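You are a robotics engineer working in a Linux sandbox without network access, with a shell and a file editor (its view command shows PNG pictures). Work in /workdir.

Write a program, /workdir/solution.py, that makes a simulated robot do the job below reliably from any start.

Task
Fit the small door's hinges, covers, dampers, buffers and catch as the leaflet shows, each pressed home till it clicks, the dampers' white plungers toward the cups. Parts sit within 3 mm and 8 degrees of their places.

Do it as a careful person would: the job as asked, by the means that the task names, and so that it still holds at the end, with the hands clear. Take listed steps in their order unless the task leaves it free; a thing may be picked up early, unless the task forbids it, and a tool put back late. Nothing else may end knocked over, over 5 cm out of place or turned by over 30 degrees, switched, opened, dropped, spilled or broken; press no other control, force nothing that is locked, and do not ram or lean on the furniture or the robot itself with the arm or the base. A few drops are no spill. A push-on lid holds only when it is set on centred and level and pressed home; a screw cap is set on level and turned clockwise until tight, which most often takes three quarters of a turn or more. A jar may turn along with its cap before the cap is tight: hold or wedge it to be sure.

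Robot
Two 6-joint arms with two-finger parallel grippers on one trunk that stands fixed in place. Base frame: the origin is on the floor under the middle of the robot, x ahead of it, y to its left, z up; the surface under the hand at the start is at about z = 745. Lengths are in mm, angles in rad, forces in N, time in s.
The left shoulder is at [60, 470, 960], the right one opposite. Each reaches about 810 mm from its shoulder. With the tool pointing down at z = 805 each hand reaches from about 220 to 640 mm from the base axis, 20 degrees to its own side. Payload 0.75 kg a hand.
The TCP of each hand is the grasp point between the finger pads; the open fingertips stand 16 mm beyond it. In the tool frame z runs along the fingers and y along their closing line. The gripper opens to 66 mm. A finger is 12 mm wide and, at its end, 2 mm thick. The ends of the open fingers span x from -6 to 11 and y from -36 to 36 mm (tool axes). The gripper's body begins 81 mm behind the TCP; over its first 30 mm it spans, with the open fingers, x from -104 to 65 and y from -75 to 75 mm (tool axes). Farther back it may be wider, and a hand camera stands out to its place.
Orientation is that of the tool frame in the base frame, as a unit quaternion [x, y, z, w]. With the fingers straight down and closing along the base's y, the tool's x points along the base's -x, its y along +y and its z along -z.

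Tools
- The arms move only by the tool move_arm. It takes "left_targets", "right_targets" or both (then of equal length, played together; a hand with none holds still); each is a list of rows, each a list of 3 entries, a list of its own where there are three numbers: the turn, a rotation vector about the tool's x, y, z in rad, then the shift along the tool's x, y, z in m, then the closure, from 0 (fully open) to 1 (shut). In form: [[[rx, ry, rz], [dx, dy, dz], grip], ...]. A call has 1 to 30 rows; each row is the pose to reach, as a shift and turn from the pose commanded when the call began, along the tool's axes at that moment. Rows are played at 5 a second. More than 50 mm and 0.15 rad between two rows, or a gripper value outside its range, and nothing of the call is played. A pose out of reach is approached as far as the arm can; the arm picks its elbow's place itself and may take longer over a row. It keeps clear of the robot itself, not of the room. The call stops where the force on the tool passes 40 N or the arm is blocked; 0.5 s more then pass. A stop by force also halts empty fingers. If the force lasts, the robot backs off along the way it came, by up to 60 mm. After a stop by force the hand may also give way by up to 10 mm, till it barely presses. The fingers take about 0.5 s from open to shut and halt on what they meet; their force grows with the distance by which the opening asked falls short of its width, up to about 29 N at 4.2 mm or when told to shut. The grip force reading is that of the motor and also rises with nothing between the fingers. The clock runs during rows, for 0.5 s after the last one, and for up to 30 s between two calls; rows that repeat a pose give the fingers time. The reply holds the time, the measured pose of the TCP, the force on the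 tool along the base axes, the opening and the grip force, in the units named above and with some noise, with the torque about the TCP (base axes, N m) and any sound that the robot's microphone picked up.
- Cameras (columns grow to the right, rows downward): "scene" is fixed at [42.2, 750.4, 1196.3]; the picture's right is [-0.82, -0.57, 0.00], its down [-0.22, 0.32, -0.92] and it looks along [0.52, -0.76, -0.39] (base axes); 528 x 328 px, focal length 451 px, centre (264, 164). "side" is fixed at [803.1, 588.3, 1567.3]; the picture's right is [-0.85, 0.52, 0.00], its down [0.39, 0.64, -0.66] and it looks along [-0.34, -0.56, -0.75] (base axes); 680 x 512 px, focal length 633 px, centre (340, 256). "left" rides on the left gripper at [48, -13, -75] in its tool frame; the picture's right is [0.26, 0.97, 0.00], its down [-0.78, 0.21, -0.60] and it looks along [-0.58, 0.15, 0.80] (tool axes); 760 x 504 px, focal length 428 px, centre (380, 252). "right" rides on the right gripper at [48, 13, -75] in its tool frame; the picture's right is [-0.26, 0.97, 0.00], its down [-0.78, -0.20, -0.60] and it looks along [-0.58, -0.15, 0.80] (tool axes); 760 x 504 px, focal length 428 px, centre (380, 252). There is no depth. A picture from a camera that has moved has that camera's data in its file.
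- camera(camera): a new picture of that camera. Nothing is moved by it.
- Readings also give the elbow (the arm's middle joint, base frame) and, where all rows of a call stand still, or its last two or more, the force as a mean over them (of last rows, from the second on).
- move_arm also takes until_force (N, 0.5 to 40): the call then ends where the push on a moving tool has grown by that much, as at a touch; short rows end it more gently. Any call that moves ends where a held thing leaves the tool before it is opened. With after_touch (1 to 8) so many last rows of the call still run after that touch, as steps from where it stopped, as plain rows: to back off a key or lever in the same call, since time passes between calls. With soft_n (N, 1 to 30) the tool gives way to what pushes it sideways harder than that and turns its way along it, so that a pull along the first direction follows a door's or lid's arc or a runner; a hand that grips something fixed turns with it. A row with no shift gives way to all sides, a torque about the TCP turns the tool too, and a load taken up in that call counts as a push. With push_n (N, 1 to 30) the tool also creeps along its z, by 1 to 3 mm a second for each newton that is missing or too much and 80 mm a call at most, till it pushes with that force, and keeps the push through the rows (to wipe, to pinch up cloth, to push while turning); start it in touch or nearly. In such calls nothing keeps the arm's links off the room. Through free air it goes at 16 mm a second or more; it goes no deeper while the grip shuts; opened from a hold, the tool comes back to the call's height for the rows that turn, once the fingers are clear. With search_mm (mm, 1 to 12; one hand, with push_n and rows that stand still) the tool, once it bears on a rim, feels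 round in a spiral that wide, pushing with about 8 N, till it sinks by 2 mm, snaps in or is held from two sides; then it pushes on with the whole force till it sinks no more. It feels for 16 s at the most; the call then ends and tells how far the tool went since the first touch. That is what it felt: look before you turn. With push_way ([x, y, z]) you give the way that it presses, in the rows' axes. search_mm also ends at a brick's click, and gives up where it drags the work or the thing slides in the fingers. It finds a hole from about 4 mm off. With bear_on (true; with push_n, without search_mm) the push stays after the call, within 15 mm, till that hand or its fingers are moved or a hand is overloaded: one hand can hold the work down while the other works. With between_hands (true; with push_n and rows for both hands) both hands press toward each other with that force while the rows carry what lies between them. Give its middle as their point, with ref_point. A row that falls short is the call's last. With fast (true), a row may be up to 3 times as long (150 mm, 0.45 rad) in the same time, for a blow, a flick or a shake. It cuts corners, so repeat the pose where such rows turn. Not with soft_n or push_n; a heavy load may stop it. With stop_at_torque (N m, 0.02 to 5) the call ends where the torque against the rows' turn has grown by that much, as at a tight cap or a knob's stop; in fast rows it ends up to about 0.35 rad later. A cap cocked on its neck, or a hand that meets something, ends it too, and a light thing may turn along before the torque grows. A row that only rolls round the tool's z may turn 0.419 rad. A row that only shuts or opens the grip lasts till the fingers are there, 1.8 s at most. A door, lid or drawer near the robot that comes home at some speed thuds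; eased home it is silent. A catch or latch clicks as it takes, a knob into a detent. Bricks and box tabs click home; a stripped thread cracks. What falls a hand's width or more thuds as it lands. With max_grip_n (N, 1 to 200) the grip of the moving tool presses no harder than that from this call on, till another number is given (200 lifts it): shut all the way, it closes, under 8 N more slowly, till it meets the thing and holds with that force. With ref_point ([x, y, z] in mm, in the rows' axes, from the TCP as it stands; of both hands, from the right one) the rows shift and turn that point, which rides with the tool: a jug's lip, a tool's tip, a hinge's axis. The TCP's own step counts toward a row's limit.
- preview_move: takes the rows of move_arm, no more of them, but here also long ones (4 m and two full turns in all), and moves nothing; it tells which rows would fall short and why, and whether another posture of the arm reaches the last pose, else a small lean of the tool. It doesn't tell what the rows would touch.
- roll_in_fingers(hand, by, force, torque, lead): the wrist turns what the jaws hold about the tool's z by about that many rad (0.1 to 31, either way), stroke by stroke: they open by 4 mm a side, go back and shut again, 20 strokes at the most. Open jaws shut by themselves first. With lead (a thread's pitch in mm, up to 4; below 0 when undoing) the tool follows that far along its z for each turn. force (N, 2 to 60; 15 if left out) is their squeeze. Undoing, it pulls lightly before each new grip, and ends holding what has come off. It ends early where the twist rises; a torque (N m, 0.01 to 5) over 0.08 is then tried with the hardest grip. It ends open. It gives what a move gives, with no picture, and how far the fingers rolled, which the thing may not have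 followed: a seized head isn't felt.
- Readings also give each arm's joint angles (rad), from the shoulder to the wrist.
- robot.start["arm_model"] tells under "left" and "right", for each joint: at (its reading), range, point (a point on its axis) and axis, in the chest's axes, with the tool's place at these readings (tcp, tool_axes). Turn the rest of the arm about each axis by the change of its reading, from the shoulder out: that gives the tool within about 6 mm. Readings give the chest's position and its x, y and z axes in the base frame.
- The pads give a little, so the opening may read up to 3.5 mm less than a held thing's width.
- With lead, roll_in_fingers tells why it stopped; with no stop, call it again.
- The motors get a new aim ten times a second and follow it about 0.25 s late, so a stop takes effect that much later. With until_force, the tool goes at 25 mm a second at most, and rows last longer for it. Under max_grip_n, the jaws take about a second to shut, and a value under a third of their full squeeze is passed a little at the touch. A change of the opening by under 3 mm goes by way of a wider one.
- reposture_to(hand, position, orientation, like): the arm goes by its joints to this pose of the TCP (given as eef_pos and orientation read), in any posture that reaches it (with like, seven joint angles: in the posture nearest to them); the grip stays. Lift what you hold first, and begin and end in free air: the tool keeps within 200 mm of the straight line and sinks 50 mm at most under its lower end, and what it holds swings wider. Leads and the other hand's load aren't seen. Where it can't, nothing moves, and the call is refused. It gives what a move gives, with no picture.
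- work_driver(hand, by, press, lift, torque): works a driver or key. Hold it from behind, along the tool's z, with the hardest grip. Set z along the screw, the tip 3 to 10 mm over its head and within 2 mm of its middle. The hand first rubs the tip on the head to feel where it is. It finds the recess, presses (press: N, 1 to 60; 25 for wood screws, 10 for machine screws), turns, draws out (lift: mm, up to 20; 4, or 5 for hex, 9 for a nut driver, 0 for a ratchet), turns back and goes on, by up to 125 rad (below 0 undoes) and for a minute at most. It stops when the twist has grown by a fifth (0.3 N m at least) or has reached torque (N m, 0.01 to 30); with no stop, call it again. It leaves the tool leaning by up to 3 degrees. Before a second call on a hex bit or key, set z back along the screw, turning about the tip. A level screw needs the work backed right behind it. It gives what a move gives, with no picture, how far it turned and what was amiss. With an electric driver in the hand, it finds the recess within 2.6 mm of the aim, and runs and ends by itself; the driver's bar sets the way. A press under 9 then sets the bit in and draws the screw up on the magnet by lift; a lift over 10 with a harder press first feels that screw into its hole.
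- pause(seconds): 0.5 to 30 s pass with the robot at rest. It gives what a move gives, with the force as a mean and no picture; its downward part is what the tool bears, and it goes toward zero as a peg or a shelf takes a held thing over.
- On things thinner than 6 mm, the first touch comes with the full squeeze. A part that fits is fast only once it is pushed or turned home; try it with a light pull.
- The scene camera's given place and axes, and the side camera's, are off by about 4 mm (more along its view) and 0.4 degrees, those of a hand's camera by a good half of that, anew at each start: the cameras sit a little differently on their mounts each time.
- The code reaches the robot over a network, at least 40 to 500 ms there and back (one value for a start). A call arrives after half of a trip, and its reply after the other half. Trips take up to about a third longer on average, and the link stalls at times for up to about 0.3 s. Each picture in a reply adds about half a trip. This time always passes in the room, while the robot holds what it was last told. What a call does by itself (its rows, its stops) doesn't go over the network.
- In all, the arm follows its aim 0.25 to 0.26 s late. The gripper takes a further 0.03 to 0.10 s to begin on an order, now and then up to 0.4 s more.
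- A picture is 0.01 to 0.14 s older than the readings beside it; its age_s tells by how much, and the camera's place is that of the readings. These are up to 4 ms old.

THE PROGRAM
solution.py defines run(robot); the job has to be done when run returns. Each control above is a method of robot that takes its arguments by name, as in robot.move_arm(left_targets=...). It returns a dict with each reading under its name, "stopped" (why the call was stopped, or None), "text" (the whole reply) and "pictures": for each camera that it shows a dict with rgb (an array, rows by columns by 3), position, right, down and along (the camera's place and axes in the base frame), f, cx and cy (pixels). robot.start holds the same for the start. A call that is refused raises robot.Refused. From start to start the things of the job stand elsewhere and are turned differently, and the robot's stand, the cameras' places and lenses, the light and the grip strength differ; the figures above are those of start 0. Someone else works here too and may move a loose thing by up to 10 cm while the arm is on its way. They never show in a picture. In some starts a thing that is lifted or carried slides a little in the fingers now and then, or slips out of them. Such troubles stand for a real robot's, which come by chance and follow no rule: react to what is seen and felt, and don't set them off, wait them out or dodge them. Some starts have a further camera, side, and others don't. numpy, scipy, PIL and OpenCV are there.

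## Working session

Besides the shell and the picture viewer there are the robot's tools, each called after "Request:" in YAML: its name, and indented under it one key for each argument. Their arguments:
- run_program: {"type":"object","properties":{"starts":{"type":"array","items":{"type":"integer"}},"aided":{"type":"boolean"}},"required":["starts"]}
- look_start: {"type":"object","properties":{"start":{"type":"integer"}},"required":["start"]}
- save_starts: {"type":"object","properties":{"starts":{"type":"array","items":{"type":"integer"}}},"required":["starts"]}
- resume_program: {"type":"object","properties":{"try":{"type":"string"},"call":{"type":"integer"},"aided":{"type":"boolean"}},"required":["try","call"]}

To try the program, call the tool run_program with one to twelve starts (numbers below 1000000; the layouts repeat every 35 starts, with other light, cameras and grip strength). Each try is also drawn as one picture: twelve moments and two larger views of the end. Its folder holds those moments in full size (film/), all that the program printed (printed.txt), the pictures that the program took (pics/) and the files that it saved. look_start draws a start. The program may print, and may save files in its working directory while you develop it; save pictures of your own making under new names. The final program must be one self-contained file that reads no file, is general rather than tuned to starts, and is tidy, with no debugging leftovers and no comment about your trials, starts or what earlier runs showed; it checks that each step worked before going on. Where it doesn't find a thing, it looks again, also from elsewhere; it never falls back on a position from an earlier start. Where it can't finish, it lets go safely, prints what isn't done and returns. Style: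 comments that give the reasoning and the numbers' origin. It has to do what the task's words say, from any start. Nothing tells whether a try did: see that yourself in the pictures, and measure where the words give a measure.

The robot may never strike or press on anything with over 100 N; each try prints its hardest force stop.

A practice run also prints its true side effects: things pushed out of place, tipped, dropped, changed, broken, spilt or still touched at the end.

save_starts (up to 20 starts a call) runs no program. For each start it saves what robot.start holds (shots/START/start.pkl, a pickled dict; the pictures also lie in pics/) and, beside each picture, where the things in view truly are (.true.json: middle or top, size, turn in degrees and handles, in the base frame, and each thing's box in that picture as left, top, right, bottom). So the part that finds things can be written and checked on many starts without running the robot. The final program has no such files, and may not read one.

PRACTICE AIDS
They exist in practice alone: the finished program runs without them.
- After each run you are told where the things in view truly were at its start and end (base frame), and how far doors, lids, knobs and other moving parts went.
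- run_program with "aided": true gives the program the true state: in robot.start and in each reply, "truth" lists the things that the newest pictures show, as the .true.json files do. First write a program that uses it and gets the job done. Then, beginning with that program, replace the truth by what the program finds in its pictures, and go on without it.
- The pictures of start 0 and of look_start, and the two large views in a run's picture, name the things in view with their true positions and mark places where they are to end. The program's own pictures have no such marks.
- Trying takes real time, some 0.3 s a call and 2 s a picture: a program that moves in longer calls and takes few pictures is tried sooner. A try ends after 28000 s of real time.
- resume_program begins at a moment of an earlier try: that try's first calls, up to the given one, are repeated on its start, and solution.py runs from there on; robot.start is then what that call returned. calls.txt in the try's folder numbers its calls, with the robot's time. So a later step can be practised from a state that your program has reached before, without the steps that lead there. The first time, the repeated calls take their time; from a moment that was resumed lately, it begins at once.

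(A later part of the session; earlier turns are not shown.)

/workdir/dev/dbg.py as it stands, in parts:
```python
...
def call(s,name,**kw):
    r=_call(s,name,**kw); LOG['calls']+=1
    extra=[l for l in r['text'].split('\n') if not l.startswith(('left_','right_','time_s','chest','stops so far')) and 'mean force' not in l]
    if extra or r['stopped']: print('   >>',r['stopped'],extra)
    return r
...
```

```bash
cd /workdir; grep -v "^  look" runs/009_start7/log.txt | cut -c1-260
```

```text
layout 7
== survey calls 0 cpu 5
   >> None ["right joints allow a turn about the tool's z of: [2.618, -3.491]"]
   >> None ["left joints allow a turn about the tool's z of: [3.665, -2.269]"]
   >> None ["left joints allow a turn about the tool's z of: [3.665, -2.269]"]
   >> None ["left joints allow a turn about the tool's z of: [3.665, -2.269]"]
   >> None ["left joints allow a turn about the tool's z of: [2.967, -2.967]"]
   >> None ["left joints allow a turn about the tool's z of: [2.269, -3.665]"]
   >> None ["left joints allow a turn about the tool's z of: [2.269, -3.665]"]
   >> None ["left joints allow a turn about the tool's z of: [3.491, -2.443]"]
   >> None ["right joints allow a turn about the tool's z of: [2.269, -3.665]"]
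   >> None ["right joints allow a turn about the tool's z of: [2.269, -3.665]"]
   >> None ["right joints allow a turn about the tool's z of: [2.269, -3.665]"]
   >> None ["right joints allow a turn about the tool's z of: [2.967, -3.142]"]
   >> None ["right joints allow a turn about the tool's z of: [3.665, -2.443]"]
   >> None ["right joints allow a turn about the tool's z of: [3.665, -2.443]"]
hinge [-190.  -76.  -17.] 21 4 (np.float64(0.76), array([ 0.5,  0.2, -1.3]), 22)
hinge [-175. -233.   -9.] 31 4 (np.float64(0.72), array([ 0.6,  1. , -1.2]), 31)
damper [-169.   55.   -9.] 0 3 (np.float64(0.82), array([ 0.3, -0.2,  1.1]), 1)
damper [-113. -411.  -21.] 0 4 (np.float64(0.72), array([0.1, 0.5, 1.1]), 1)
buffer [-39. 379. -22.] 0 4 (np.float64(0.72), array([-0.7,  0. ,  6.1]), 173)
buffer [ -26. -424.  -22.] 0 4 (np.float64(0.8), array([-0.5,  0.3,  6.4]), 175)
catch [   9. -339.  -10.] 0 4 (np.float64(0.85), array([-0.4,  0.2,  0.5]), 4)
NO DIRECT hinge
== inspect hinge calls 14 cpu 13
   >> None ["right joints allow a turn about the tool's z of: [5.236, -0.698]"]
   >> None ["right joints allow a turn about the tool's z of: [3.142, -2.793]"]
   >> None ["right joints allow a turn about the tool's z of: [0.873, -5.236]"]
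   >> None ["right joints allow a turn about the tool's z of: [0.873, -5.236]"]
fit 0.71 [182. 209. 204.] moved (np.float64(0.6086781065429803), np.float64(0.8282865713393224)) gap 0.013212835252627286
grasp 77 0.14456739980780503 0.19504855129840848 0.0 [-21.64   0.    29.46] deg [179.3   0.  -15.7] lean 12.092977643127261 9.999999999999975
== pick hinge calls 18 cpu 14
   >> None ["right joints allow a turn about the tool's z of: [0.873, -5.236]"]
   >> None ["right joints allow a turn about the tool's z of: [0.698, -5.411]"]
   >> None ["right joints allow a turn about the tool's z of: [0.698, -5.411]"]
last look [0.72 0.73 0.67 0.65] [ 0.08 -0.06  0.04] deg [-0. -0.  0.]
   >> None ["right joints allow a turn about the tool's z of: [0.698, -5.411]"]
   >> None ["right joints allow a turn about the tool's z of: [0.698, -5.411]"]
   >> None ["right joints allow a turn about the tool's z of: [0.698, -5.411]"]
   >> None ["right joints allow a turn about the tool's z of: [0.698, -5.411]"]
   >> None ["right joints allow a turn about the tool's z of: [0.698, -5.411]"]
   >> None ["right joints allow a turn about the tool's z of: [0.698, -5.411]"]
   >> None ["right joints allow a turn about the tool's z of: [0.698, -5.411]"]
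   >> None ["right joints allow a turn about the tool's z of: [0.698, -5.411]"]
   >> None ["right joints allow a turn about the tool's z of: [0.698, -5.411]"]
   >> None ["right joints allow a turn about the tool's z of: [0.698, -5.411]"]
   >> None ["right joints allow a turn about the tool's z of: [0.698, -5.411]"]
   >> None ["right joints allow a turn about the tool's z of: [0.698, -5.411]"]
   >> None ["right joints allow a turn about the tool's z of: [0.698, -5.411]"]
at grasp True [ 0.65 -0.51  0.36] deg [-0.   0.1 -0.1]
   >> None ["right joints allow a turn about the tool's z of: [0.698, -5.411]"]
   >> None ["right joints allow a turn about the tool's z of: [0.698, -5.411]"]
closed 17.4 17.7 16.8 [1.23 0.07 0.01] deg [ 0.   0.3 -0.2]
   >> None ["right joints allow a turn about the tool's z of: [0.698, -5.411]"]
lifted 17.4
== hover hinge calls 37 cpu 15
   >> None ["right joints allow a turn about the tool's z of: [0.698, -5.411]"]
   >> None ["right joints allow a turn about the tool's z of: [3.491, -2.443]"]
   >> None ["right joints allow a turn about the tool's z of: [5.411, -0.524]"]
   >> None ["left joints allow a turn about the tool's z of: [1.92, -4.189]"]
   >> None ["right joints allow a turn about the tool's z of: [5.411, -0.524]"]
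   >> None ["right joints allow a turn about the tool's z of: [5.411, -0.524]"]
   >> None ["right joints allow a turn about the tool's z of: [5.411, -0.524]"]
   >> None ["right joints allow a turn about the tool's z of: [5.411, -0.524]"]
   >> None ["right joints allow a turn about the tool's z of: [5.411, -0.524]"]
in hand [0.5  0.41] [262. 160.] change [ 0.49 -0.04 -3.22] deg [-1.   1.1  1.3] sd [0.27 0.18 0.14] [0.11 0.2  0.23] vs goal [ 1.07  0.2  14.68] deg [-1.1  1.1  1.4] open 17.4
   >> None ["right joints allow a turn about the tool's z of: [5.411, -0.524]"]
   >> None ["right joints allow a turn about the tool's z of: [5.411, -0.524]"]
   >> None ["right joints allow a turn about the tool's z of: [5.411, -0.524]"]
   >> None ["right joints allow a turn about the tool's z of: [5.411, -0.524]"]
   >> None ["right joints allow a turn about the tool's z of: [5.411, -0.524]"]
   >> None ["right joints allow a turn about the tool's z of: [5.411, -0.524]"]
reach False [-1.76 -1.26 11.52] deg [-0.2  0.1  0.1]
in hand [0.55 0.76] [258. 148.] change [ 0.31 -0.06 -0.46] deg [ 0.5 -2.1 -0.5] sd [0.23 0.14 0.12] [0.11 0.19 0.2 ] vs goal [-1.27 -1.23 10.96] deg [ 0.3 -2.  -0.4] open 17.4
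   >> None ["right joints allow a turn about the tool's z of: [5.411, -0.524]"]
   >> None ["right joints allow a turn about the tool's z of: [5.411, -0.524]"]
   >> None ["right joints allow a turn about the tool's z of: [5.411, -0.524]"]
   >> None ["right joints allow a turn about the tool's z of: [5.411, -0.524]"]
   >> None ["right joints allow a turn about the tool's z of: [5.411, -0.524]"]
   >> None ["right joints allow a turn about the tool's z of: [5.411, -0.524]"]
reach False [ 0.18  0.78 14.07] deg [ 0.2  0.1 -0. ]
== insert hinge calls 58 cpu 15
   >> None ["right joints allow a turn about the tool's z of: [5.411, -0.524]"]
  down to 5.75 [ 0.2  -0.32  7.24] deg [-0.1 -0.2 -0. ] F [-3.7 -2.3 -1.1]
   >> None ["right joints allow a turn about the tool's z of: [5.411, -0.524]"]
  down to 1 [ 0.38 -0.15  1.09] deg [-0.1  0.1 -0.1] F [0.6 0.8 5.9]
   >> None ["right joints allow a turn about the tool's z of: [5.411, -0.524]", 'heard: snap']
  down to -1 [ 0.27 -0.56  0.29] deg [-0.1  0.1 -0.1] F [-1.7 -0.3 -0.4]
seen [0.56 0.77] [-0.06 -0.68  0.45] deg [-0.5 -0.4  0. ]
   >> None ["right joints allow a turn about the tool's z of: [5.411, -0.524]"]
   press held 3 F [0.75 0.11 6.01] tip [ 0.   0.1 -0.1] rot [0. 0. 0.] c-q [-0.14 27.89  6.63 -0.46 -0.52 -0.12] open 17.4
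   >> None ["right joints allow a turn about the tool's z of: [5.411, -0.524]"]
   press held 6 F [-1.1  -1.2   9.59] tip [-0.13  0.05 -0.27] rot [-0.11  0.23  0.02] c-q [ 0.18 33.57 19.62 -1.6  -8.33 -0.09] open 17.4
   >> None ["right joints allow a turn about the tool's z of: [5.411, -0.524]"]
   press held 9 F [ 2.93  1.89 15.69] tip [-0.17  0.23 -1.83] rot [-0.11  0.12  0.01] c-q [-0.66 41.99 19.28 -1.02 -2.87 -0.69] open 17.4
   >> None ["right joints allow a turn about the tool's z of: [5.411, -0.524]"]
   press held 12 F [ 2.05  1.4  14.94] tip [-0.27  0.12 -2.03] rot [-0.11  0.12  0.01] c-q [-0.63 51.86 20.08 -1.48 -2.4  -0.54] open 17.4
   >> None ["right joints allow a turn about the tool's z of: [5.411, -0.524]"]
   press held 16 F [ 3.63  4.52 15.47] tip [-2.15 -0.05 -6.85] rot [-0.23  0.58  0.01] c-q [-1.06 56.42 21.3  -5.69 -1.05  0.67] open 17.6
   >> None ["right joints allow a turn about the tool's z of: [5.411, -0.524]", 'heard: pop']
   press held 20 F [ 6.11  6.63 17.28] tip [ -6.14  -0.73 -17.15] rot [-0.56  1.38  0.14] c-q [ -2.98  53.25  17.64 -10.41   5.85   3.6 ] open 15.8
   >> None ["right joints allow a turn about the tool's z of: [5.411, -0.524]"]
   press held 25 F [ 8.02  7.64 22.91] tip [ -6.24  -0.74 -17.25] rot [-0.56  1.38  0.14] c-q [ -3.09  69.39  20.42 -10.68   5.74   3.58] open 15.8
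   >> None ["right joints allow a turn about the tool's z of: [5.411, -0.524]"]
   press held 30 F [ 3.32  4.2  28.3 ] tip [ -6.24  -0.69 -17.35] rot [-0.55  1.38  0.25] c-q [ -3.15  85.13  23.99 -10.78   5.48   5.52] open 15.8
   >> None ["right joints allow a turn about the tool's z of: [5.585, -0.524]"]
   >> None ["right joints allow a turn about the tool's z of: [5.585, -0.524]"]
   >> None ["right joints allow a turn about the tool's z of: [5.411, -0.524]"]
== check hinge calls 72 cpu 15
RESULT hinge clicked False [0.3  0.31] [-0.88 -0.04 -0.69] deg [ 0.1 -0.4 -0.9]
== inspect cover calls 72 cpu 16
   >> None ["right joints allow a turn about the tool's z of: [5.411, -0.524]"]
   >> None ["right joints allow a turn about the tool's z of: [5.411, -0.524]"]
   >> None ["right joints allow a turn about the tool's z of: [3.142, -2.793]"]
   >> None ["right joints allow a turn about the tool's z of: [0.698, -5.236]"]
   >> None ["right joints allow a turn about the tool's z of: [0.698, -5.236]"]
fit 0.59 [39. 64. 43.] moved (np.float64(0.23098053311536124), np.float64(7.425641935942733)) gap 5.73251499699931
grasp 373 0.05430416865896861 0.2673207763604335 0.23999999999999994 [  0.   -26.75  14.94] deg [-124.7 -124.7   -5.4] lean 9.488903703498572 4.999999999999992
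== pick cover calls 77 cpu 16
   >> None ["right joints allow a turn about the tool's z of: [0.698, -5.236]"]
   >> None ["right joints allow a turn about the tool's z of: [1.222, -4.712]"]
last look [0.45 0.89 0.5  0.42] [ 0.17 -0.11 -0.24] deg [-0.  -1.1 -0.1]
   >> None ["right joints allow a turn about the tool's z of: [1.222, -4.712]"]
   >> None ["right joints allow a turn about the tool's z of: [1.222, -4.712]"]
   >> None ["right joints allow a turn about the tool's z of: [1.222, -4.712]"]
   >> None ["right joints allow a turn about the tool's z of: [1.222, -4.712]"]
   >> None ["right joints allow a turn about the tool's z of: [1.222, -4.712]"]
   >> None ["right joints allow a turn about the tool's z of: [1.222, -4.712]"]
   >> None ["right joints allow a turn about the tool's z of: [1.222, -4.712]"]
   >> None ["right joints allow a turn about the tool's z of: [1.222, -4.712]"]
   >> None ["right joints allow a turn about the tool's z of: [1.222, -4.712]"]
   >> None ["right joints allow a turn about the tool's z of: [1.222, -4.712]"]
   >> None ["right joints allow a turn about the tool's z of: [1.222, -4.712]"]
   >> None ["right joints allow a turn about the tool's z of: [1.222, -4.712]"]
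   >> None ["right joints allow a turn about the tool's z of: [1.222, -4.712]"]
at grasp False [ 1.46 -1.13 -1.49] deg [ 0.2 -0.1 -0.3]
   >> None ["right joints allow a turn about the tool's z of: [1.222, -4.712]"]
   >> None ["right joints allow a turn about the tool's z of: [1.222, -4.712]"]
closed 16.1 18.2 25.3 [ 2.02 -0.47 -2.11] deg [ 0.1  0.1 -0.3]
   >> None ["right joints allow a turn about the tool's z of: [1.222, -4.712]"]
lifted 16.1
== hover cover calls 95 cpu 16
   >> None ["right joints allow a turn about the tool's z of: [1.222, -4.712]"]
   >> None ["right joints allow a turn about the tool's z of: [0.873, -5.061]"]
   >> None ["right joints allow a turn about the tool's z of: [0.873, -5.061]"]
   >> None ["left joints allow a turn about the tool's z of: [1.222, -4.712]"]
   >> None ["right joints allow a turn about the tool's z of: [0.873, -5.061]"]
   >> None ["right joints allow a turn about the tool's z of: [0.873, -5.061]"]
   >> None ["right joints allow a turn about the tool's z of: [0.873, -5.061]"]
   >> None ["right joints allow a turn about the tool's z of: [0.873, -5.061]"]
   >> None ["right joints allow a turn about the tool's z of: [0.873, -5.061]"]
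   >> None ["right joints allow a turn about the tool's z of: [0.873, -5.061]"]
in hand [0.88 0.66] [89. 42.] change [ 0.01 -0.53 -0.57] deg [ -1.3 -10.6  -0. ] sd [0.43 1.15 0.24] [0.16 0.3  0.36] vs goal [ 0.08 -0.34  7.23] deg [ -1.2 -10.6   0.1] open 16.1
   >> None ["right joints allow a turn about the tool's z of: [0.873, -5.061]"]
   >> None ["right joints allow a turn about the tool's z of: [0.873, -5.061]", 'heard: snap']
   >> None ["right joints allow a turn about the tool's z of: [0.873, -5.061]"]
   >> None ["right joints allow a turn about the tool's z of: [0.873, -5.061]"]
   >> None ["right joints allow a turn about the tool's z of: [0.873, -5.061]"]
   >> None ["right joints allow a turn about the tool's z of: [0.873, -5.061]"]
reach False [0.04 0.97 5.19] deg [-0.1 -0.2  0.1]
in hand [0.85 0.63] [89. 41.] change [-0.06  0.33  0.08] deg [-1.2 -0.9  0.5] sd [0.38 1.   0.25] [0.14 0.26 0.3 ] vs goal [0.1  1.18 5.42] deg [-1.3 -1.1  0.6] open 16.1
   >> None ["right joints allow a turn about the tool's z of: [0.873, -5.061]"]
   >> None ["right joints allow a turn about the tool's z of: [0.873, -5.061]"]
   >> None ["right joints allow a turn about the tool's z of: [0.873, -5.061]"]
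   >> None ["right joints allow a turn about the tool's z of: [0.873, -5.061]"]
   >> None ["right joints allow a turn about the tool's z of: [0.873, -5.061]"]
   >> None ["right joints allow a turn about the tool's z of: [0.873, -5.061]"]
reach True [0.6  0.19 3.41] deg [-0.  -0.1 -0.1]
== insert cover calls 117 cpu 17
   >> None ["right joints allow a turn about the tool's z of: [0.873, -5.061]"]
  down to 0.75 [0.78 0.64 3.2 ] deg [ 0.2 -0.1  0.2] F [ 4.4  1.4 10.1]
   >> None ["right joints allow a turn about the tool's z of: [0.873, -5.061]"]
  down to 1 [0.85 0.98 3.36] deg [ 0.4 -0.3  0.2] F [-1.5 -1.2  5.4]
   >> None ["right joints allow a turn about the tool's z of: [0.873, -5.061]"]
  down to -1 [1.25 1.52 3.2 ] deg [ 0.5 -0.4 -0.2] F [1.7 0.1 9.5]
seen [0.89 0.68] [1.04 1.22 2.68] deg [-1.3  0.   0.5]
   >> None ["right joints allow a turn about the tool's z of: [0.873, -5.061]"]
   press held 3 F [ 2.06 -1.   15.48] tip [ 0.04  0.42 -0.28] rot [ 0.08 -0.08 -0.02] c-q [-0.45 28.56  4.65 -3.86  2.54  0.76] open 16.1
   >> None ["right joints allow a turn about the tool's z of: [0.873, -5.061]"]
   press held 6 F [ 4.77  0.31 20.05] tip [-0.    0.87 -0.59] rot [ 0.26 -0.1   0.13] c-q [-0.25 37.55 10.36 -7.71  3.9   5.49] open 16.1
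   >> None ["right joints allow a turn about the tool's z of: [0.873, -5.061]"]
   press held 9 F [ 2.   -0.08 19.49] tip [-0.31  0.77 -0.69] rot [ 0.26 -0.1   0.12] c-q [-0.38 48.24 10.72 -9.14  4.61  6.2 ] open 16.1
   >> None ["right joints allow a turn about the tool's z of: [0.873, -5.061]"]
   press held 12 F [ 1.86 -0.31 22.85] tip [-0.73  0.8  -0.94] rot [ 0.34 -0.02  0.12] c-q [ -0.08  58.25  10.63 -12.54   4.98   8.01] open 16.1
   >> None ["right joints allow a turn about the tool's z of: [0.873, -5.061]"]
< truncated lines 186-199 >
...low a turn about the tool's z of: [0.873, -5.061]"]
   >> None ["right joints allow a turn about the tool's z of: [1.222, -4.887]"]
   >> None ["right joints allow a turn about the tool's z of: [1.571, -4.538]"]
   >> None ["right joints allow a turn about the tool's z of: [5.061, -1.047]"]
fit 0.78 [64. 62. 78.] moved (np.float64(0.4200082188872066), np.float64(1.12225878512877)) gap 0.6507642549364299
grasp 147 0.016919689628311967 0.03020528165464476 0.0 [-3.6  0.  17. ] deg [180.   0.   0.] lean 0.18549577794701522 0.0
== pick damper calls 135 cpu 18
   >> None ["right joints allow a turn about the tool's z of: [5.061, -1.047]"]
   >> None ["right joints allow a turn about the tool's z of: [3.84, -2.269]"]
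last look [0.66 0.84 0.83 0.89] [-0.13  0.04  0.05] deg [-0.3  0.  -0. ]
   >> None ["right joints allow a turn about the tool's z of: [3.84, -2.269]"]
   >> None ["right joints allow a turn about the tool's z of: [3.84, -2.269]"]
   >> None ["right joints allow a turn about the tool's z of: [3.84, -2.269]"]
   >> None ["right joints allow a turn about the tool's z of: [3.84, -2.269]"]
   >> None ["right joints allow a turn about the tool's z of: [3.84, -2.269]"]
   >> None ["right joints allow a turn about the tool's z of: [3.84, -2.269]"]
   >> None ["right joints allow a turn about the tool's z of: [3.84, -2.269]"]
   >> None ["right joints allow a turn about the tool's z of: [3.84, -2.269]"]
   >> None ["right joints allow a turn about the tool's z of: [3.84, -2.269]"]
   >> None ["right joints allow a turn about the tool's z of: [3.84, -2.269]"]
   >> None ["right joints allow a turn about the tool's z of: [3.84, -2.269]"]
   >> None ["right joints allow a turn about the tool's z of: [3.84, -2.269]"]
   >> None ["right joints allow a turn about the tool's z of: [3.84, -2.269]"]
at grasp True [0.87 0.61 0.14] deg [-0.2 -0.4 -0.2]
   >> None ["right joints allow a turn about the tool's z of: [3.84, -2.269]"]
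   >> None ["right joints allow a turn about the tool's z of: [3.84, -2.269]"]
closed 23.8 24.4 24.7 [ 0.88  0.11 -0.15] deg [-0.  -0.3 -0. ]
   >> None ["right joints allow a turn about the tool's z of: [3.84, -2.269]"]
lifted 23.8
== hover damper calls 153 cpu 18
   >> None ["right joints allow a turn about the tool's z of: [3.84, -2.269]"]
   >> None ["left joints allow a turn about the tool's z of: [3.491, -2.443]"]
   >> None ["left joints allow a turn about the tool's z of: [3.491, -2.443]"]
   >> None ["right joints allow a turn about the tool's z of: [5.411, -0.524]"]
   >> None ["right joints allow a turn about the tool's z of: [5.411, -0.524]"]
   >> None ["left joints allow a turn about the tool's z of: [4.014, -1.92]"]
   >> None ["right joints allow a turn about the tool's z of: [5.411, -0.524]"]
   >> None ["right joints allow a turn about the tool's z of: [5.411, -0.524]"]
   >> None ["right joints allow a turn about the tool's z of: [5.411, -0.524]"]
   >> None ["right joints allow a turn about the tool's z of: [5.411, -0.524]"]
   >> None ["right joints allow a turn about the tool's z of: [5.411, -0.524]"]
   >> None ["right joints allow a turn about the tool's z of: [5.411, -0.524]"]
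in hand [0.91 0.8 ] [127.  43.] change [-0.63 -0.01 -1.79] deg [-0.2 -0.1  0.2] sd [0.39 0.51 0.17] [0.12 0.21 0.21] vs goal [ 0.52  0.9  14.24] deg [-0.2 -0.1  0.1] open 23.3
   >> None ["right joints allow a turn about the tool's z of: [5.411, -0.524]"]
   >> None ["right joints allow a turn about the tool's z of: [5.411, -0.524]"]
   >> None ["right joints allow a turn about the tool's z of: [5.411, -0.524]"]
   >> None ["right joints allow a turn about the tool's z of: [5.411, -0.524]"]
   >> None ["right joints allow a turn about the tool's z of: [5.411, -0.524]"]
   >> None ["right joints allow a turn about the tool's z of: [5.411, -0.524]"]
reach False [ 1.51 -0.67 10.55] deg [ 0.  -0.4  0. ]
in hand [0.89 0.77] [127.  46.] change [0.06 0.25 0.1 ] deg [ 0.1 -0.3 -0.1] sd [0.4  0.51 0.17] [0.12 0.21 0.21] vs goal [ 1.5  -0.42 10.67] deg [ 0.2 -0.7 -0.1] open 23.3
   >> None ["right joints allow a turn about the tool's z of: [5.411, -0.524]"]
   >> None ["right joints allow a turn about the tool's z of: [5.411, -0.524]"]
   >> None ["right joints allow a turn about the tool's z of: [5.411, -0.524]"]
   >> None ["right joints allow a turn about the tool's z of: [5.411, -0.524]"]
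   >> None ["right joints allow a turn about the tool's z of: [5.411, -0.524]"]
   >> None ["right joints allow a turn about the tool's z of: [5.411, -0.524]"]
reach True [-0.57  0.4   9.31] deg [0.1 0.1 0. ]
== insert damper calls 177 cpu 19
   >> None ["right joints allow a turn about the tool's z of: [5.411, -0.524]"]
  down to 3.9 [-0.57 -0.41  3.01] deg [ 0.  -0.1 -0.2] F [ 1.6  1.1 -0.6]
   >> None ["right joints allow a turn about the tool's z of: [5.411, -0.524]"]
  down to 1 [0.43 0.24 2.01] deg [ 0.3 -0.3 -0.2] F [1.3 1.  2.3]
   >> None ["right joints allow a turn about the tool's z of: [5.411, -0.524]", 'heard: snap']
  down to -1 [ 0.48 -0.1   0.82] deg [ 0.2 -0.2 -0.2] F [-1.2 -0.8  9.5]
seen [0.85 0.69] [ 0.11 -0.25  0.62] deg [-0.1  0.1 -0.2]
   >> None ["right joints allow a turn about the tool's z of: [5.411, -0.524]"]
   press held 3 F [ 0.64  0.88 13.88] tip [-0.06  0.09 -0.11] rot [-0.   -0.12  0.11] c-q [-0.81 27.77  4.26  1.76  2.9   0.48] open 23.3
   >> None ["right joints allow a turn about the tool's z of: [5.411, -0.524]"]
   press held 6 F [ 3.41  3.29 17.04] tip [-0.11  0.12 -0.21] rot [ 0.11 -0.23  0.11] c-q [-0.89 39.35  6.51  1.88  8.09  0.4 ] open 23.3
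   >> None ["right joints allow a turn about the tool's z of: [5.411, -0.524]"]
   press held 9 F [ 3.34  3.21 19.22] tip [-0.11  0.12 -0.21] rot [ 0.11 -0.23  0.11] c-q [-0.89 48.34  9.35  2.1   8.41  0.39] open 23.3
   >> None ["right joints allow a turn about the tool's z of: [5.411, -0.524]", 'heard: pop']
   press held 12 F [-1.02  1.91 14.13] tip [-5.2  -0.59 -6.86] rot [-0.36  0.57 -0.02] c-q [-5.27 48.79  2.57 -1.62 10.35 -4.29] open 23.3
   >> None ["right joints allow a turn about the tool's z of: [5.411, -0.524]"]
   press held 16 F [-2.54  0.8  18.18] tip [-6.04 -0.54 -8.05] rot [-0.47  0.68  0.09] c-q [-6.55 58.65  4.82 -1.19 10.57 -3.64] open 23.3
   >> None ["right joints allow a turn about the tool's z of: [5.411, -0.524]"]
   press held 20 F [-3.68 -0.46 22.12] tip [-6.32 -0.38 -8.72] rot [-0.69  1.15  0.11] c-q [-6.   63.84 17.77 -3.73 -1.   -1.71] open 23.3
   >> None ["right joints allow a turn about the tool's z of: [5.411, -0.524]"]
   press held 25 F [-1.04  1.68 25.17] tip [-7.16 -0.29 -9.71] rot [-0.7   1.26 -0.01] c-q [-6.69 77.86 19.25 -4.89  0.97 -3.72] open 23.5
   >> None ["right joints allow a turn about the tool's z of: [5.411, -0.524]"]
   press held 30 F [-1.35  2.23 27.78] tip [ -7.89  -0.5  -11.9 ] rot [-0.7   1.37  0.09] c-q [-6.82 90.31 19.21 -6.01  6.06 -1.19] open 23.8
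   >> None ["right joints allow a turn about the tool's z of: [5.411, -0.524]"]
   >> None ["right joints allow a turn about the tool's z of: [5.411, -0.524]"]
   >> None ["right joints allow a turn about the tool's z of: [5.411, -0.524]"]
== check damper calls 191 cpu 19
RESULT damper clicked False [0.84 0.7 ] [ 0.09 -0.42  1.57] deg [ 0.1 -0.4 -0.2]
NO DIRECT buffer
NO DIRECT buffer
== inspect catch calls 191 cpu 20
   >> None ["right joints allow a turn about the tool's z of: [5.411, -0.524]"]
   >> None ["right joints allow a turn about the tool's z of: [5.585, -0.349]"]
   >> None ["right joints allow a turn about the tool's z of: [3.142, -2.793]"]
   >> None ["right joints allow a turn about the tool's z of: [0.698, -5.236]"]
   >> None ["right joints allow a turn about the tool's z of: [0.698, -5.236]"]
fit 0.8 [54. 46. 52.] moved (np.float64(0.42814402564640663), np.float64(3.757239478582637)) gap -0.1176388137831168
grasp 168 1.7668446482195237 0.9854584055278596 0.6 [-6.56  0.   17.52] deg [  0. 140.   0.] lean 39.01748553231354 39.99999999999999
== pick catch calls 196 cpu 21
   >> None ["right joints allow a turn about the tool's z of: [0.698, -5.236]"]
   >> None ["right joints allow a turn about the tool's z of: [3.665, -2.269]"]
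   >> None ["right joints allow a turn about the tool's z of: [4.887, -1.047]"]
last look [0.8  0.79 0.82 0.77] [-0.05 -0.03 -0.01] deg [-0.1 -0.   0.1]
   >> None ["right joints allow a turn about the tool's z of: [4.887, -1.047]"]
   >> None ["right joints allow a turn about the tool's z of: [4.887, -1.047]"]
   >> None ["right joints allow a turn about the tool's z of: [5.061, -1.047]"]
   >> None ["right joints allow a turn about the tool's z of: [5.061, -1.047]"]
   >> None ["right joints allow a turn about the tool's z of: [5.061, -1.047]"]
   >> None ["right joints allow a turn about the tool's z of: [5.061, -1.047]"]
   >> None ["right joints allow a turn about the tool's z of: [5.061, -1.047]"]
   >> None ["right joints allow a turn about the tool's z of: [5.061, -1.047]"]
   >> None ["right joints allow a turn about the tool's z of: [5.061, -1.047]"]
at grasp False [-1.39 -3.45 -1.73] deg [ 0.5 -0.2 -0.4]
   >> None ["right joints allow a turn about the tool's z of: [5.061, -1.047]"]
   >> None ["right joints allow a turn about the tool's z of: [5.061, -1.047]"]
closed 19.4 20.8 24.9 [-0.79 -2.49 -1.56] deg [0.3 0.  0. ]
   >> None ["right joints allow a turn about the tool's z of: [4.887, -1.047]"]
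lifted 19.4
== hover catch calls 211 cpu 21
   >> None ["right joints allow a turn about the tool's z of: [4.887, -1.047]"]
   >> None ["right joints allow a turn about the tool's z of: [2.967, -2.967]"]
   >> None ['left hand out of reach, approached as far as the arm can: row 6 (row 6: the arm would meet the other arm; short by 5.0 mm and 0.017 rad)', "left joints allow a turn about the tool's z of: [3.142, 0.0]"]
   >> None ["right joints allow a turn about the tool's z of: [3.142, -2.967]"]
   >> None ["right joints allow a turn about the tool's z of: [3.142, -2.967]"]
   >> None ["right joints allow a turn about the tool's z of: [3.142, -2.967]"]
   >> None ['right hand out of reach, approached as far as the arm can: row 1 (row 1: the arm would meet the other arm; short by 9.0 mm and 0.017 rad)', "right joints allow a turn about the tool's z of: [3.142, -2.967]"]
   >> None ["right joints allow a turn about the tool's z of: [3.142, -2.967]"]
   >> None ["right joints allow a turn about the tool's z of: [3.142, -2.967]"]
in hand [0.76 0.8 ] [79. 11.] change [-2.11 -1.03  0.56] deg [ 1.7 -1.5 -1.1] sd [0.43 0.44 4.59] [0.31 0.38 0.25] vs goal [-3.49 -0.03 11.16] deg [ 1.5 -1.4 -1.3] open 19.4
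   >> None ["right joints allow a turn about the tool's z of: [2.967, -2.967]"]
   >> None ["right joints allow a turn about the tool's z of: [2.967, -2.967]"]
   >> None ["right joints allow a turn about the tool's z of: [2.967, -2.967]"]
   >> None ["right joints allow a turn about the tool's z of: [2.967, -2.967]"]
   >> None ["right joints allow a turn about the tool's z of: [2.967, -2.967]"]
   >> None ["right joints allow a turn about the tool's z of: [2.967, -2.967]"]
reach False [-0.56  0.48  9.61] deg [0.1 0.3 0.2]
in hand [0.75  nan] [69.  0.] change [-0.07 -0.15 -0.06] deg [-0.2  0.1 -0.3] sd [0.49 0.51 4.81] [0.48 0.47 0.31] vs goal [-0.64  0.34  9.5 ] deg [-0.1  0.4 -0.2] open 19.4
   >> None ["right joints allow a turn about the tool's z of: [2.967, -2.967]"]
   >> None ["right joints allow a turn about the tool's z of: [2.967, -2.967]"]
   >> None ["right joints allow a turn about the tool's z of: [2.967, -2.967]"]
   >> None ["right joints allow a turn about the tool's z of: [2.967, -2.967]"]
   >> None ["right joints allow a turn about the tool's z of: [2.967, -2.967]"]
   >> None ["right joints allow a turn about the tool's z of: [2.967, -2.967]"]
reach False [-0.45 -0.04 10.72] deg [ 0.2  0.2 -0. ]
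== insert catch calls 232 cpu 22
   >> None ["right joints allow a turn about the tool's z of: [2.967, -2.967]"]
  down to 4.95 [ 1.14 -1.67  9.3 ] deg [-0.7 -0.6 -0.1] F [4.  4.3 2.6]
   >> None ["right joints allow a turn about the tool's z of: [2.967, -2.967]"]
  down to 1 [ 1.93 -2.23  9.29] deg [-1.  -0.7 -0.1] F [4.9 3.6 2.5]
   >> None ["right joints allow a turn about the tool's z of: [2.967, -2.967]"]
  down to -1 [ 2.34 -3.14  9.32] deg [-0.9 -0.8 -0. ] F [1.8 2.1 4.2]
seen [0.77  nan] [ 2.3  -3.39 10.07] deg [-1.6  0.8 -0.4]
   >> None ["right joints allow a turn about the tool's z of: [2.967, -2.967]"]
   press held 3 F [-0.84 -0.84  7.29] tip [ 0.55  0.02 -0.01] rot [ 0.12 -0.23 -0.1 ] c-q [-0.1  32.65  5.11  4.25 13.44 -4.04] open 19.4
   >> None ["right joints allow a turn about the tool's z of: [2.967, -2.967]"]
   press held 6 F [-1.05 -1.31 12.47] tip [ 0.75 -0.08 -0.3 ] rot [ 0.12 -0.23 -0.09] c-q [ 0.25 44.3  12.14  4.27 16.5  -3.39] open 19.4
   >> None ["right joints allow a turn about the tool's z of: [2.967, -2.967]"]
   press held 9 F [ 1.52  1.15 16.01] tip [ 1.02  0.22 -1.31] rot [ 0.16 -0.33 -0.11] c-q [-0.12 54.31 16.65  6.57 22.82 -5.06] open 19.4
   >> None ["right joints allow a turn about the tool's z of: [2.967, -2.967]"]
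   press held 12 F [-4.75 -4.56 16.82] tip [ 0.36 -0.06 -1.81] rot [-0.1   0.07 -0.12] c-q [-0.21 62.93 30.42  5.21 11.23 -4.09] open 19.6
   >> None ["right joints allow a turn about the tool's z of: [2.967, -2.967]"]
   press held 16 F [-2.87 -2.7  17.98] tip [-1.81 -1.45 -8.24] rot [-0.76  0.38 -0.12] c-q [ -2.42  73.18  29.11  15.79  15.08 -10.35] open 19.8
   >> None ["right joints allow a turn about the tool's z of: [2.967, -2.967]"]
   press held 20 F [ 0.92  0.82 21.44] tip [ -2.61  -1.71 -10.1 ] rot [-0.46  0.6  -0.1 ] c-q [-0.87 75.16 22.8   5.55 28.39 -4.55] open 19.6
   >> None ["right joints allow a turn about the tool's z of: [2.967, -2.967]"]
   press held 25 F [ 2.49  1.89 21.52] tip [ -2.73  -1.8  -10.1 ] rot [-0.39  0.66 -0.35] c-q [ -1.38  75.85  26.8    9.38  33.96 -12.1 ] open 19.6
   >> None ["right joints allow a turn about the tool's z of: [2.967, -2.967]"]
   press held 30 F [ 7.01  5.25 22.2 ] tip [ -3.03  -1.84 -10.19] rot [-0.3   0.85 -0.43] c-q [ -0.97  75.93  32.4    6.24  37.31 -12.17] open 19.6
   >> None ["right joints allow a turn about the tool's z of: [2.967, -2.967]"]
   >> None ["right joints allow a turn about the tool's z of: [2.967, -2.967]"]
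   >> None ['right hand out of reach, approached as far as the arm can: row 4 (row 4: the arm would meet the other arm; short by 8.0 mm and 0.0 rad)', "right joints allow a turn about the tool's z of: [2.967, -2.967]"]
== check catch calls 246 cpu 22
RESULT catch clicked False [0.25 0.21] [-0.92 -0.03  0.36] deg [ -2.1 -10.6  -0.2]
   >> None ["left joints allow a turn about the tool's z of: [3.491, -2.443]"]
   >> None ["right joints allow a turn about the tool's z of: [2.967, -2.967]"]
   >> None ["right joints allow a turn about the tool's z of: [2.618, -3.316]"]
== end calls 249 cpu 22
```

View /workdir/runs/009_start7/film.png

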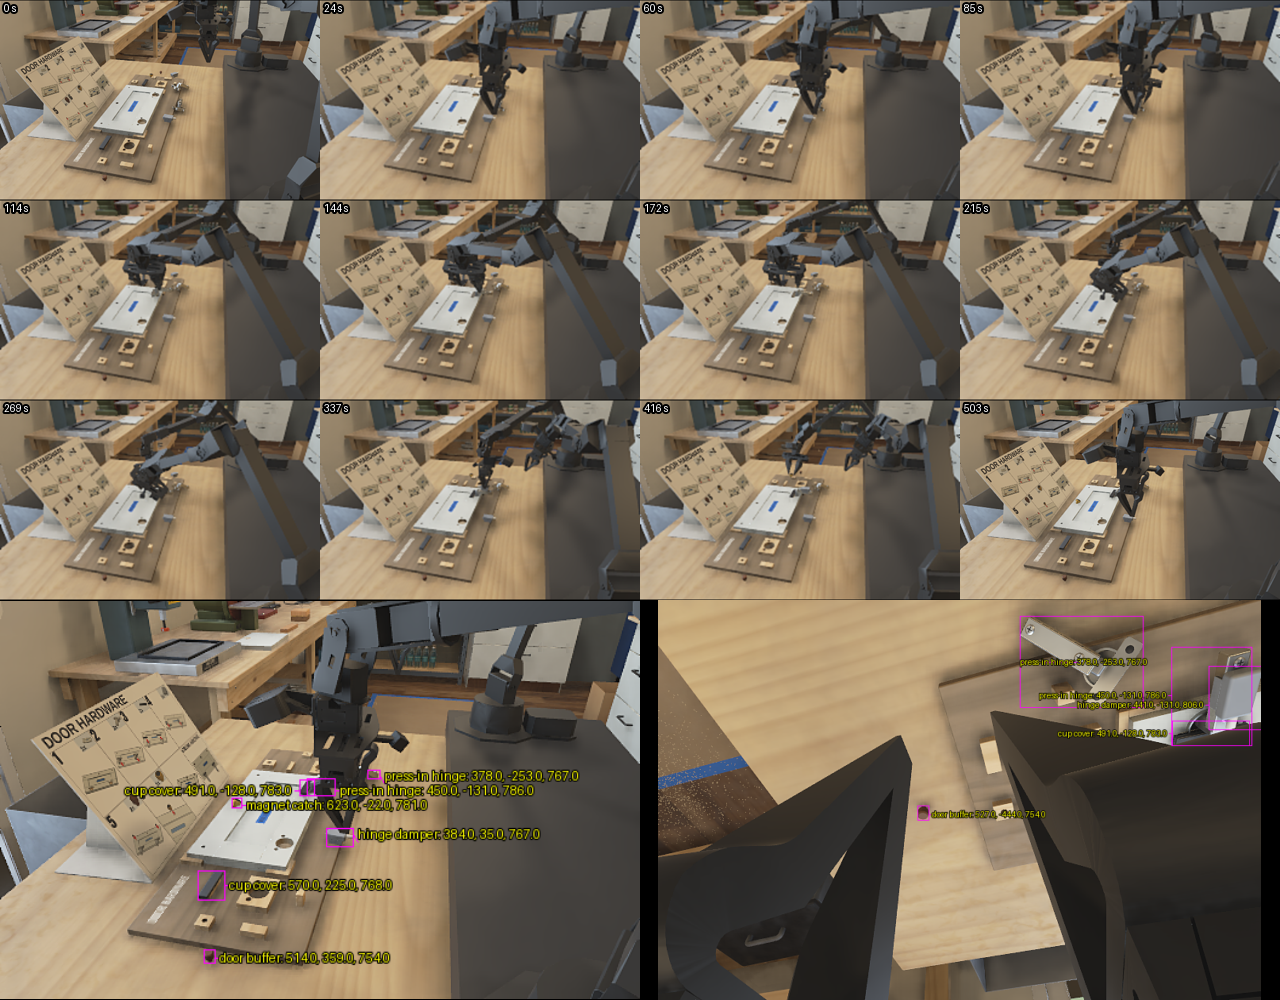

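```bash
cd /workdir
sed -i "s/ and 'mean force' not in l\]/ and 'mean force' not in l and 'joints allow' not in l]/" dev/dbg.py
sed -e "s/, \"[a-z]* joints allow[^\"]*\"//; s/\"[a-z]* joints allow[^\"]*\",\? \?//" runs/009_start29/log.txt | grep -v "^  look\|>> None \[\]" | cut -c1-200 | sed 's/np.float64//g' | head -120
```

```text
layout 29
== survey calls 0 cpu 5
hinge [-14. 410. -17.] 21 4 ((0.75), array([-0.4,  0.2, -2.5]), 21)
hinge [-166. -147.  -14.] 10 3 ((0.8), array([-0.1, -0.5, -1. ]), 11)
damper [-128.  360.   -9.] 0 4 ((0.78), array([0.1, 0.5, 0.4]), 1)
damper [-186. -390.  -21.] 0 4 ((0.75), array([-0.6,  0. ,  0.5]), 4)
buffer [ 33. 313. -10.] 0 4 ((0.75), array([-0.8,  0. ,  6.1]), 175)
buffer [  98. -224.  -10.] 0 4 ((0.88), array([-0.2, -0.1, -0.3]), 2)
catch [  76. -346.  -10.] 0 4 ((0.82), array([-0.5, -0.1,  0.3]), 3)
== inspect hinge calls 14 cpu 13
fit 0.7 [190. 205. 195.] moved ((1.3107249013226434), (0.6152832275418529)) gap -0.04188041125561881
grasp 73 0.28534844386258673 0.4877871720709437 0.0 [-23.6   0.   29. ] deg [180.   0.   0.] lean 20.874794092833824 0.0
== pick hinge calls 18 cpu 14
last look [0.7  0.67 0.72 0.63] [-0.09 -0.09  0.04] deg [-0.2  0.   0. ]
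at grasp False [ 0.    0.01 -2.  ] deg [-0.  -0.  -0.1]
closed 17.5 17.7 17.2 [ 0.02  0.03 -2.31] deg [-0.  -0.  -0.1]
lifted 17.5
== hover hinge calls 36 cpu 15
in hand [0.66 0.69] [290. 160.] change [-0.36 -0.02 -0.21] deg [0.1 0.3 0.3] sd [0.22 0.14 0.1 ] [0.09 0.19 0.22] vs goal [-1.64  1.79 13.85] deg [0.6 0.5 0.3] open 17.5
reach False [-0.21  0.06 12.11] deg [ 0. -0.  0.]
in hand [0.65 0.68] [291. 160.] change [ 0.12 -0.1   0.25] deg [ 0.1 -0.1 -0. ] sd [0.22 0.14 0.1 ] [0.09 0.18 0.22] vs goal [-0.07  0.25 12.33] deg [ 0.1 -0.1  0. ] open 17.5
reach False [-1.03  1.64 12.6 ] deg [0.4 0.3 0. ]
== insert hinge calls 58 cpu 15
  down to 5.75 [-0.54  0.88  5.72] deg [ 0.4  0.  -0. ] F [-2.3  1.7 -2. ]
  down to 1 [-0.63  0.45  2.02] deg [ 0.1 -0.1  0. ] F [-5.1  4.  -1.3]
  down to -1 [ 1.01 -0.82  2.36] deg [ 0.  -0.2  0. ] F [ 1.5 -1.   1.1]
seen [0.67 0.65] [ 0.65 -1.05  2.2 ] deg [ 0.1 -0.4 -0. ]
   press held 3 F [-3.82  3.87  4.27] tip [-0.04  0.13 -0.7 ] rot [ 0.24  0.11 -0.09] c-q [ 0.44 23.11 17.11 -1.35 -6.68 -1.04] open 17.5
   >> None ['heard: snap']
   press held 6 F [ 0.25 -0.21  9.74] tip [-0.37  0.24 -1.84] rot [ 0.22 -0.01 -0.  ] c-q [ 1.32 36.36 14.53 -2.62  2.84  1.28] open 17.5
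   press held 9 F [-0.11 -0.02 12.56] tip [-0.37  0.34 -1.94] rot [ 0.22 -0.01 -0.01] c-q [ 1.2  47.31 15.91 -2.49  4.67  0.86] open 17.5
   press held 12 F [ 2.07 -3.13 14.03] tip [-0.61  0.7  -3.54] rot [0.46 0.1  0.  ] c-q [ 1.65 52.51 23.67 -3.79  0.95  1.51] open 17.5
   press held 16 F [ 5.14 -6.93 13.86] tip [ -4.1   0.9 -13.9] rot [0.91 0.77 0.07] c-q [ 4.61 49.15 27.09 -0.33  4.98  4.66] open 17.5
   press held 20 F [ 6.83 -8.07 19.09] tip [ -5.44   1.19 -16.69] rot [1.03 1.   0.05] c-q [ 5.32 60.58 26.38  1.44  8.02  4.35] open 15.7
   press held 25 F [ 5.23 -7.2  25.24] tip [ -5.44   1.29 -16.99] rot [1.03 1.   0.04] c-q [ 5.21 78.32 29.21  1.65  9.85  3.73] open 15.7
   press held 30 F [ 1.15 -3.16 27.44] tip [ -5.52   1.46 -17.06] rot [1.14 0.99 0.05] c-q [ 5.68 94.99 34.93  0.4   8.49  4.35] open 15.7
== check hinge calls 72 cpu 16
RESULT hinge clicked False [0.67 0.71] [0.17 0.16 0.6 ] deg [ 0.1 -0.1  0.1]
== inspect hinge calls 72 cpu 16
fit 0.73 [186. 224. 227.] moved ((0.23364521117028206), (0.698336963635675)) gap 0.34264068700625927
grasp 75 0.0547853513515109 0.025822116102284687 0.0 [-22.63   0.    29.27] deg [179.8   0.   -7.9] lean 5.62940704305832 4.999999999999992
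== pick hinge calls 75 cpu 17
last look [0.64 0.74 0.79 0.73] [ 0.02  0.01 -0.02] deg [ 0.2 -0.  -0. ]
at grasp False [2.49 0.45 1.43] deg [ 0.   0.5 -0.1]
closed 17.1 17.7 25.9 [1.93 0.23 0.96] deg [ 0.1  0.4 -0.2]
lifted 17.1
== hover hinge calls 91 cpu 17
in hand [0.57 0.76] [288. 107.] change [ 0.09 -0.08  0.51] deg [ 0.8 -0.1 -0.1] sd [0.22 0.14 0.1 ] [0.1  0.19 0.17] vs goal [ 0.03  0.26 17.6 ] deg [ 0.8 -0.2  0. ] open 17.1
reach False [ 0.35  0.3  15.92] deg [ 0.2  0.2 -0.1]
in hand [0.57 0.76] [288. 106.] change [-0.01 -0.02 -0.01] deg [-0.1 -0.1  0.1] sd [0.24 0.14 0.11] [0.1  0.19 0.18] vs goal [ 0.23  0.38 15.9 ] deg [0.1 0.1 0. ] open 17.1
reach False [-0.52 -0.63 11.15] deg [-0.  -0.   0.2]
== insert hinge calls 113 cpu 18
  down to 5.75 [-0.39 -0.22  8.  ] deg [-0.1  0.1 -0.2] F [-1.8 -0.3 -1.3]
  down to 1 [-0.34  0.34  2.15] deg [-0.1 -0.  -0. ] F [0.1 1.3 0.4]
  down to -1 [-0.65  0.19  1.75] deg [-0.2 -0.  -0. ] F [-2.4 -2.   0.4]
seen [0.57 0.74] [-0.24 -0.    1.87] deg [ 0.  -0.3 -0. ]
   press held 3 F [-1.31 -0.81  3.94] tip [ 0.2  -0.36 -0.6 ] rot [-0.11  0.    0.01] c-q [ 0.07 25.18  6.96  1.94 -0.78 -0.73] open 17.1
   >> None ['heard: snap']
   press held 6 F [3.16 1.19 9.64] tip [-0.   -0.66 -1.3 ] rot [-0.11  0.    0.01] c-q [ 0.32 34.83 10.39  2.1   1.41 -0.43] open 17.1
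   press held 9 F [ 4.42  1.82 17.66] tip [ 0.1  -0.76 -1.4 ] rot [-0.11  0.    0.01] c-q [ 0.6  43.56 13.59  2.3   1.2  -0.24] open 17.1
   press held 12 F [ 3.99  2.16 20.25] tip [ 0.1  -0.76 -1.4 ] rot [-0.11  0.    0.01] c-q [ 0.6  52.53 15.56  2.48  0.86 -0.32] open 17.1
   press held 16 F [ 1.94  0.42 20.35] tip [ 0.04 -0.81 -1.45] rot [-0.12  0.11 -0.11] c-q [ 1.08 63.39 20.12  1.47 -2.07 -1.52] open 17.1
   press held 20 F [ 4.9   3.31 19.23] tip [ -4.64  -1.95 -13.04] rot [-0.68  1.15 -0.09] c-q [-1.36 54.83 18.77 -0.95  1.59 -2.27] open 15.7
   press held 25 F [ 6.32  4.1  29.35] tip [ -4.64  -2.05 -13.14] rot [-0.68  1.15 -0.09] c-q [-1.2  69.79 21.65 -0.65  1.4  -2.24] open 15.7
   press held 30 F [ 6.21  4.47 31.73] tip [ -4.64  -2.2  -13.44] rot [-0.69  1.15 -0.2 ] c-q [-0.99 84.44 24.4  -0.49  1.71 -4.07] open 15.7
== check hinge calls 127 cpu 18
RESULT hinge clicked False [0.61 0.73] [-0.19 -0.64  0.55] deg [-0.1 -0.6  0.1]
== inspect cover calls 127 cpu 18
fit 0.63 [43. 70. 54.] moved ((0.5721986152836771), (8.447503062742543)) gap 6.800925597107943
grasp 392 0.2393604835759151 0.614148240324974 0.4799999999999999 [  0.   -29.15  14.68] deg [-119.3 -119.3  -15.7] lean 17.367592562915704 14.999999999999996
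== pick cover calls 131 cpu 19
last look [0.52 0.91 0.56 0.53] [-0.11 -0.02  0.18] deg [-0.2 -0.   0. ]
at grasp True [ 0.17 -0.03 -0.31] deg [-0.  -0.1 -0.1]
closed 16.1 18.2 25.7 [ 0.43 -0.64  0.02] deg [ 0.1  0.  -0. ]
lifted 16.1
== hover cover calls 146 cpu 19
in hand [0.87 0.45] [92. 52.] change [ 1.28 -0.18 -0.54] deg [  0.3 -21.6   0.5] sd [0.44 0.74 0.3 ] [0.18 0.23 0.33] vs goal [0.59 0.98 5.23] deg [  0.2 -21.4   0.7] open 16.1
   >> None ['left hand out of reach, approached as far as the arm can: row 1 (row 1: joint 2 at its end (1 is at the shoulder); short by 10.0 mm and 0.0 rad)']
   >> None ['left hand out of reach, approached as far as the arm can: row 1 (row 1: joint 2 at its end (1 is at the shoulder); short by 9.0 mm and 0.0 rad)']
   >> None ['left hand out of reach, approached as far as the arm can: row 1 (row 1: joint 2 at its end (1 is at the shoulder); short by 6.0 mm and 0.0 rad)']
reach False [-39.96  27.25   1.15] deg [5.  8.2 0. ]
in hand [0.9  0.46] [92.  5.] change [ 1.53 -0.36  3.53] deg [-7.3 12.6  1.2] sd [1.31 1.83 0.46] [0.4  0.49 0.62] vs goal [-37.96  26.62   4.36] deg [-2.3 20.7  2.3] open 16.1
   >> stopped in row 4 (left hand): the force on the tool passed its limit at 44 N (the readings are from after the stop); the commanded pose is now the measured one ['stopped in row 4 (left hand): th
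reach False [-26.06  14.21   1.79] deg [-0.5 11.9  1. ]
== insert cover calls 164 cpu 19
  down to 0.75 [-4.59  3.18  1.57] deg [-0.7  2.6  0.9] F [ 1.8 -1.3  4.2]
  down to 1 [-4.06  1.98 -1.31] deg [-0.7  2.4  0.7] F [ 4.9 -4.2  0.9]
  down to -1 [-2.4   2.16  0.07] deg [-1.   2.1  0.7] F [-1.9  0.1 -0.2]
seen [0.58 0.43] [-2.08  1.81  1.49] deg [-0.3  4.3 -1.5]
   press held 3 F [ 4.88 -4.59  4.94] tip [-4.69  0.13 -2.63] rot [-0.76  2.06  0.71] c-q [-6.63 26.29 -3.48 36.76 -5.88  0.49] open 16.1
   press held 6 F [ 5.13 -5.61 10.9 ] tip [-5.31  0.59 -2.81] rot [-0.98  2.48  0.85] c-q [-9.23 37.69 -0.81 46.27 -5.89 -1.96] open 16.1
   press held 9 F [ 9.92 -8.78 15.82] tip [-5.31  0.54 -2.83] rot [-1.15  2.33  0.85] c-q [-9.39 53.9  -9.9  49.22  4.02 -5.51] open 16.1
   press held 12 F [ 7.8  -6.59 18.51] tip [-5.42  0.8  -3.21] rot [-0.98  2.49  0.84] c-q [-9.4  59.93  0.69 50.32 -2.63 -3.75] open 16.1
   press held 16 F [10.67 -8.12 25.22] tip [-5.29  0.78 -3.4 ] rot [-1.05  2.58  1.  ] c-q [-10.14  73.53   3.9   54.96  -1.44  -2.56] open 16.1
   press held 20 F [ 7.32 -6.46 26.06] tip [-5.44  0.87 -3.41] rot [-1.12  2.83  1.09] c-q [-11.42  85.23  11.06  61.3   -5.    -2.35] open 16.1
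   press held 25 F [ 7.15 -6.87 32.76] tip [-5.34  0.87 -3.61] rot [-1.12  2.84  1.09] c-q [-11.52 102.14  16.02  64.58  -4.89  -2.94] open 16.1
   >> stopped in row 3 (left hand): the force on the tool passed its limit at 40 N (the readings are from after the stop); the commanded pose is now the measured one ['stopped in row 3 (left hand): th
   press held 30 F [11.15 -8.34 36.8 ] tip [-5.57  0.89 -2.72] rot [-1.37  2.77  1.08] c-q [-12.23 112.76   6.28  70.75   4.02  -7.33] open 16.1
== check cover calls 178 cpu 19
RESULT cover clicked False [0.1  0.31] [-0.65  2.66 -2.44] deg [-3.3  1.4  0.7]
== inspect cover calls 178 cpu 20
fit 0.18 [ 6. 15. 25.] moved ((0.9380634898700159), (9.408190368359156)) gap 4.929548913365764
LOST
== inspect damper calls 182 cpu 20
fit 0.42 [49. 12. 60.] moved ((17.761652554992285), (164.09115524240167)) gap -5.902395740352571
NO GRASP
== inspect damper calls 186 cpu 21
fit 0.76 [76. 51. 70.] moved ((0.38414719282165344), (3.618282880265166)) gap 0.0800944462381139
grasp 145 0.009600326748828098 0.0664887595775172 0.0 [ 3.6  0.  17. ] deg [  0. 180.   0.] lean 0.30689454920934445 0.0
== pick damper calls 189 cpu 22
last look [0.76 0.8  0.72 0.06] [ 0.01 -0.02 -0.02] deg [ 0.1 -0.   0. ]
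at grasp False [-1.53 -3.42 -1.6 ] deg [ 0.5 -0.1  0.1]
closed 0.0 24.4 19.4 [-1.81 -2.83 -1.49] deg [ 0.5 -0.1  0.1]
lifted 0.0
MISSED
NO DIRECT buffer
== inspect buffer calls 208 cpu 23
fit 0.15 [7. 4. 6.] moved ((7.607698054864838), (35.03437166352204)) gap 2.1800615798067007
LOST
== inspect catch calls 213 cpu 24
```

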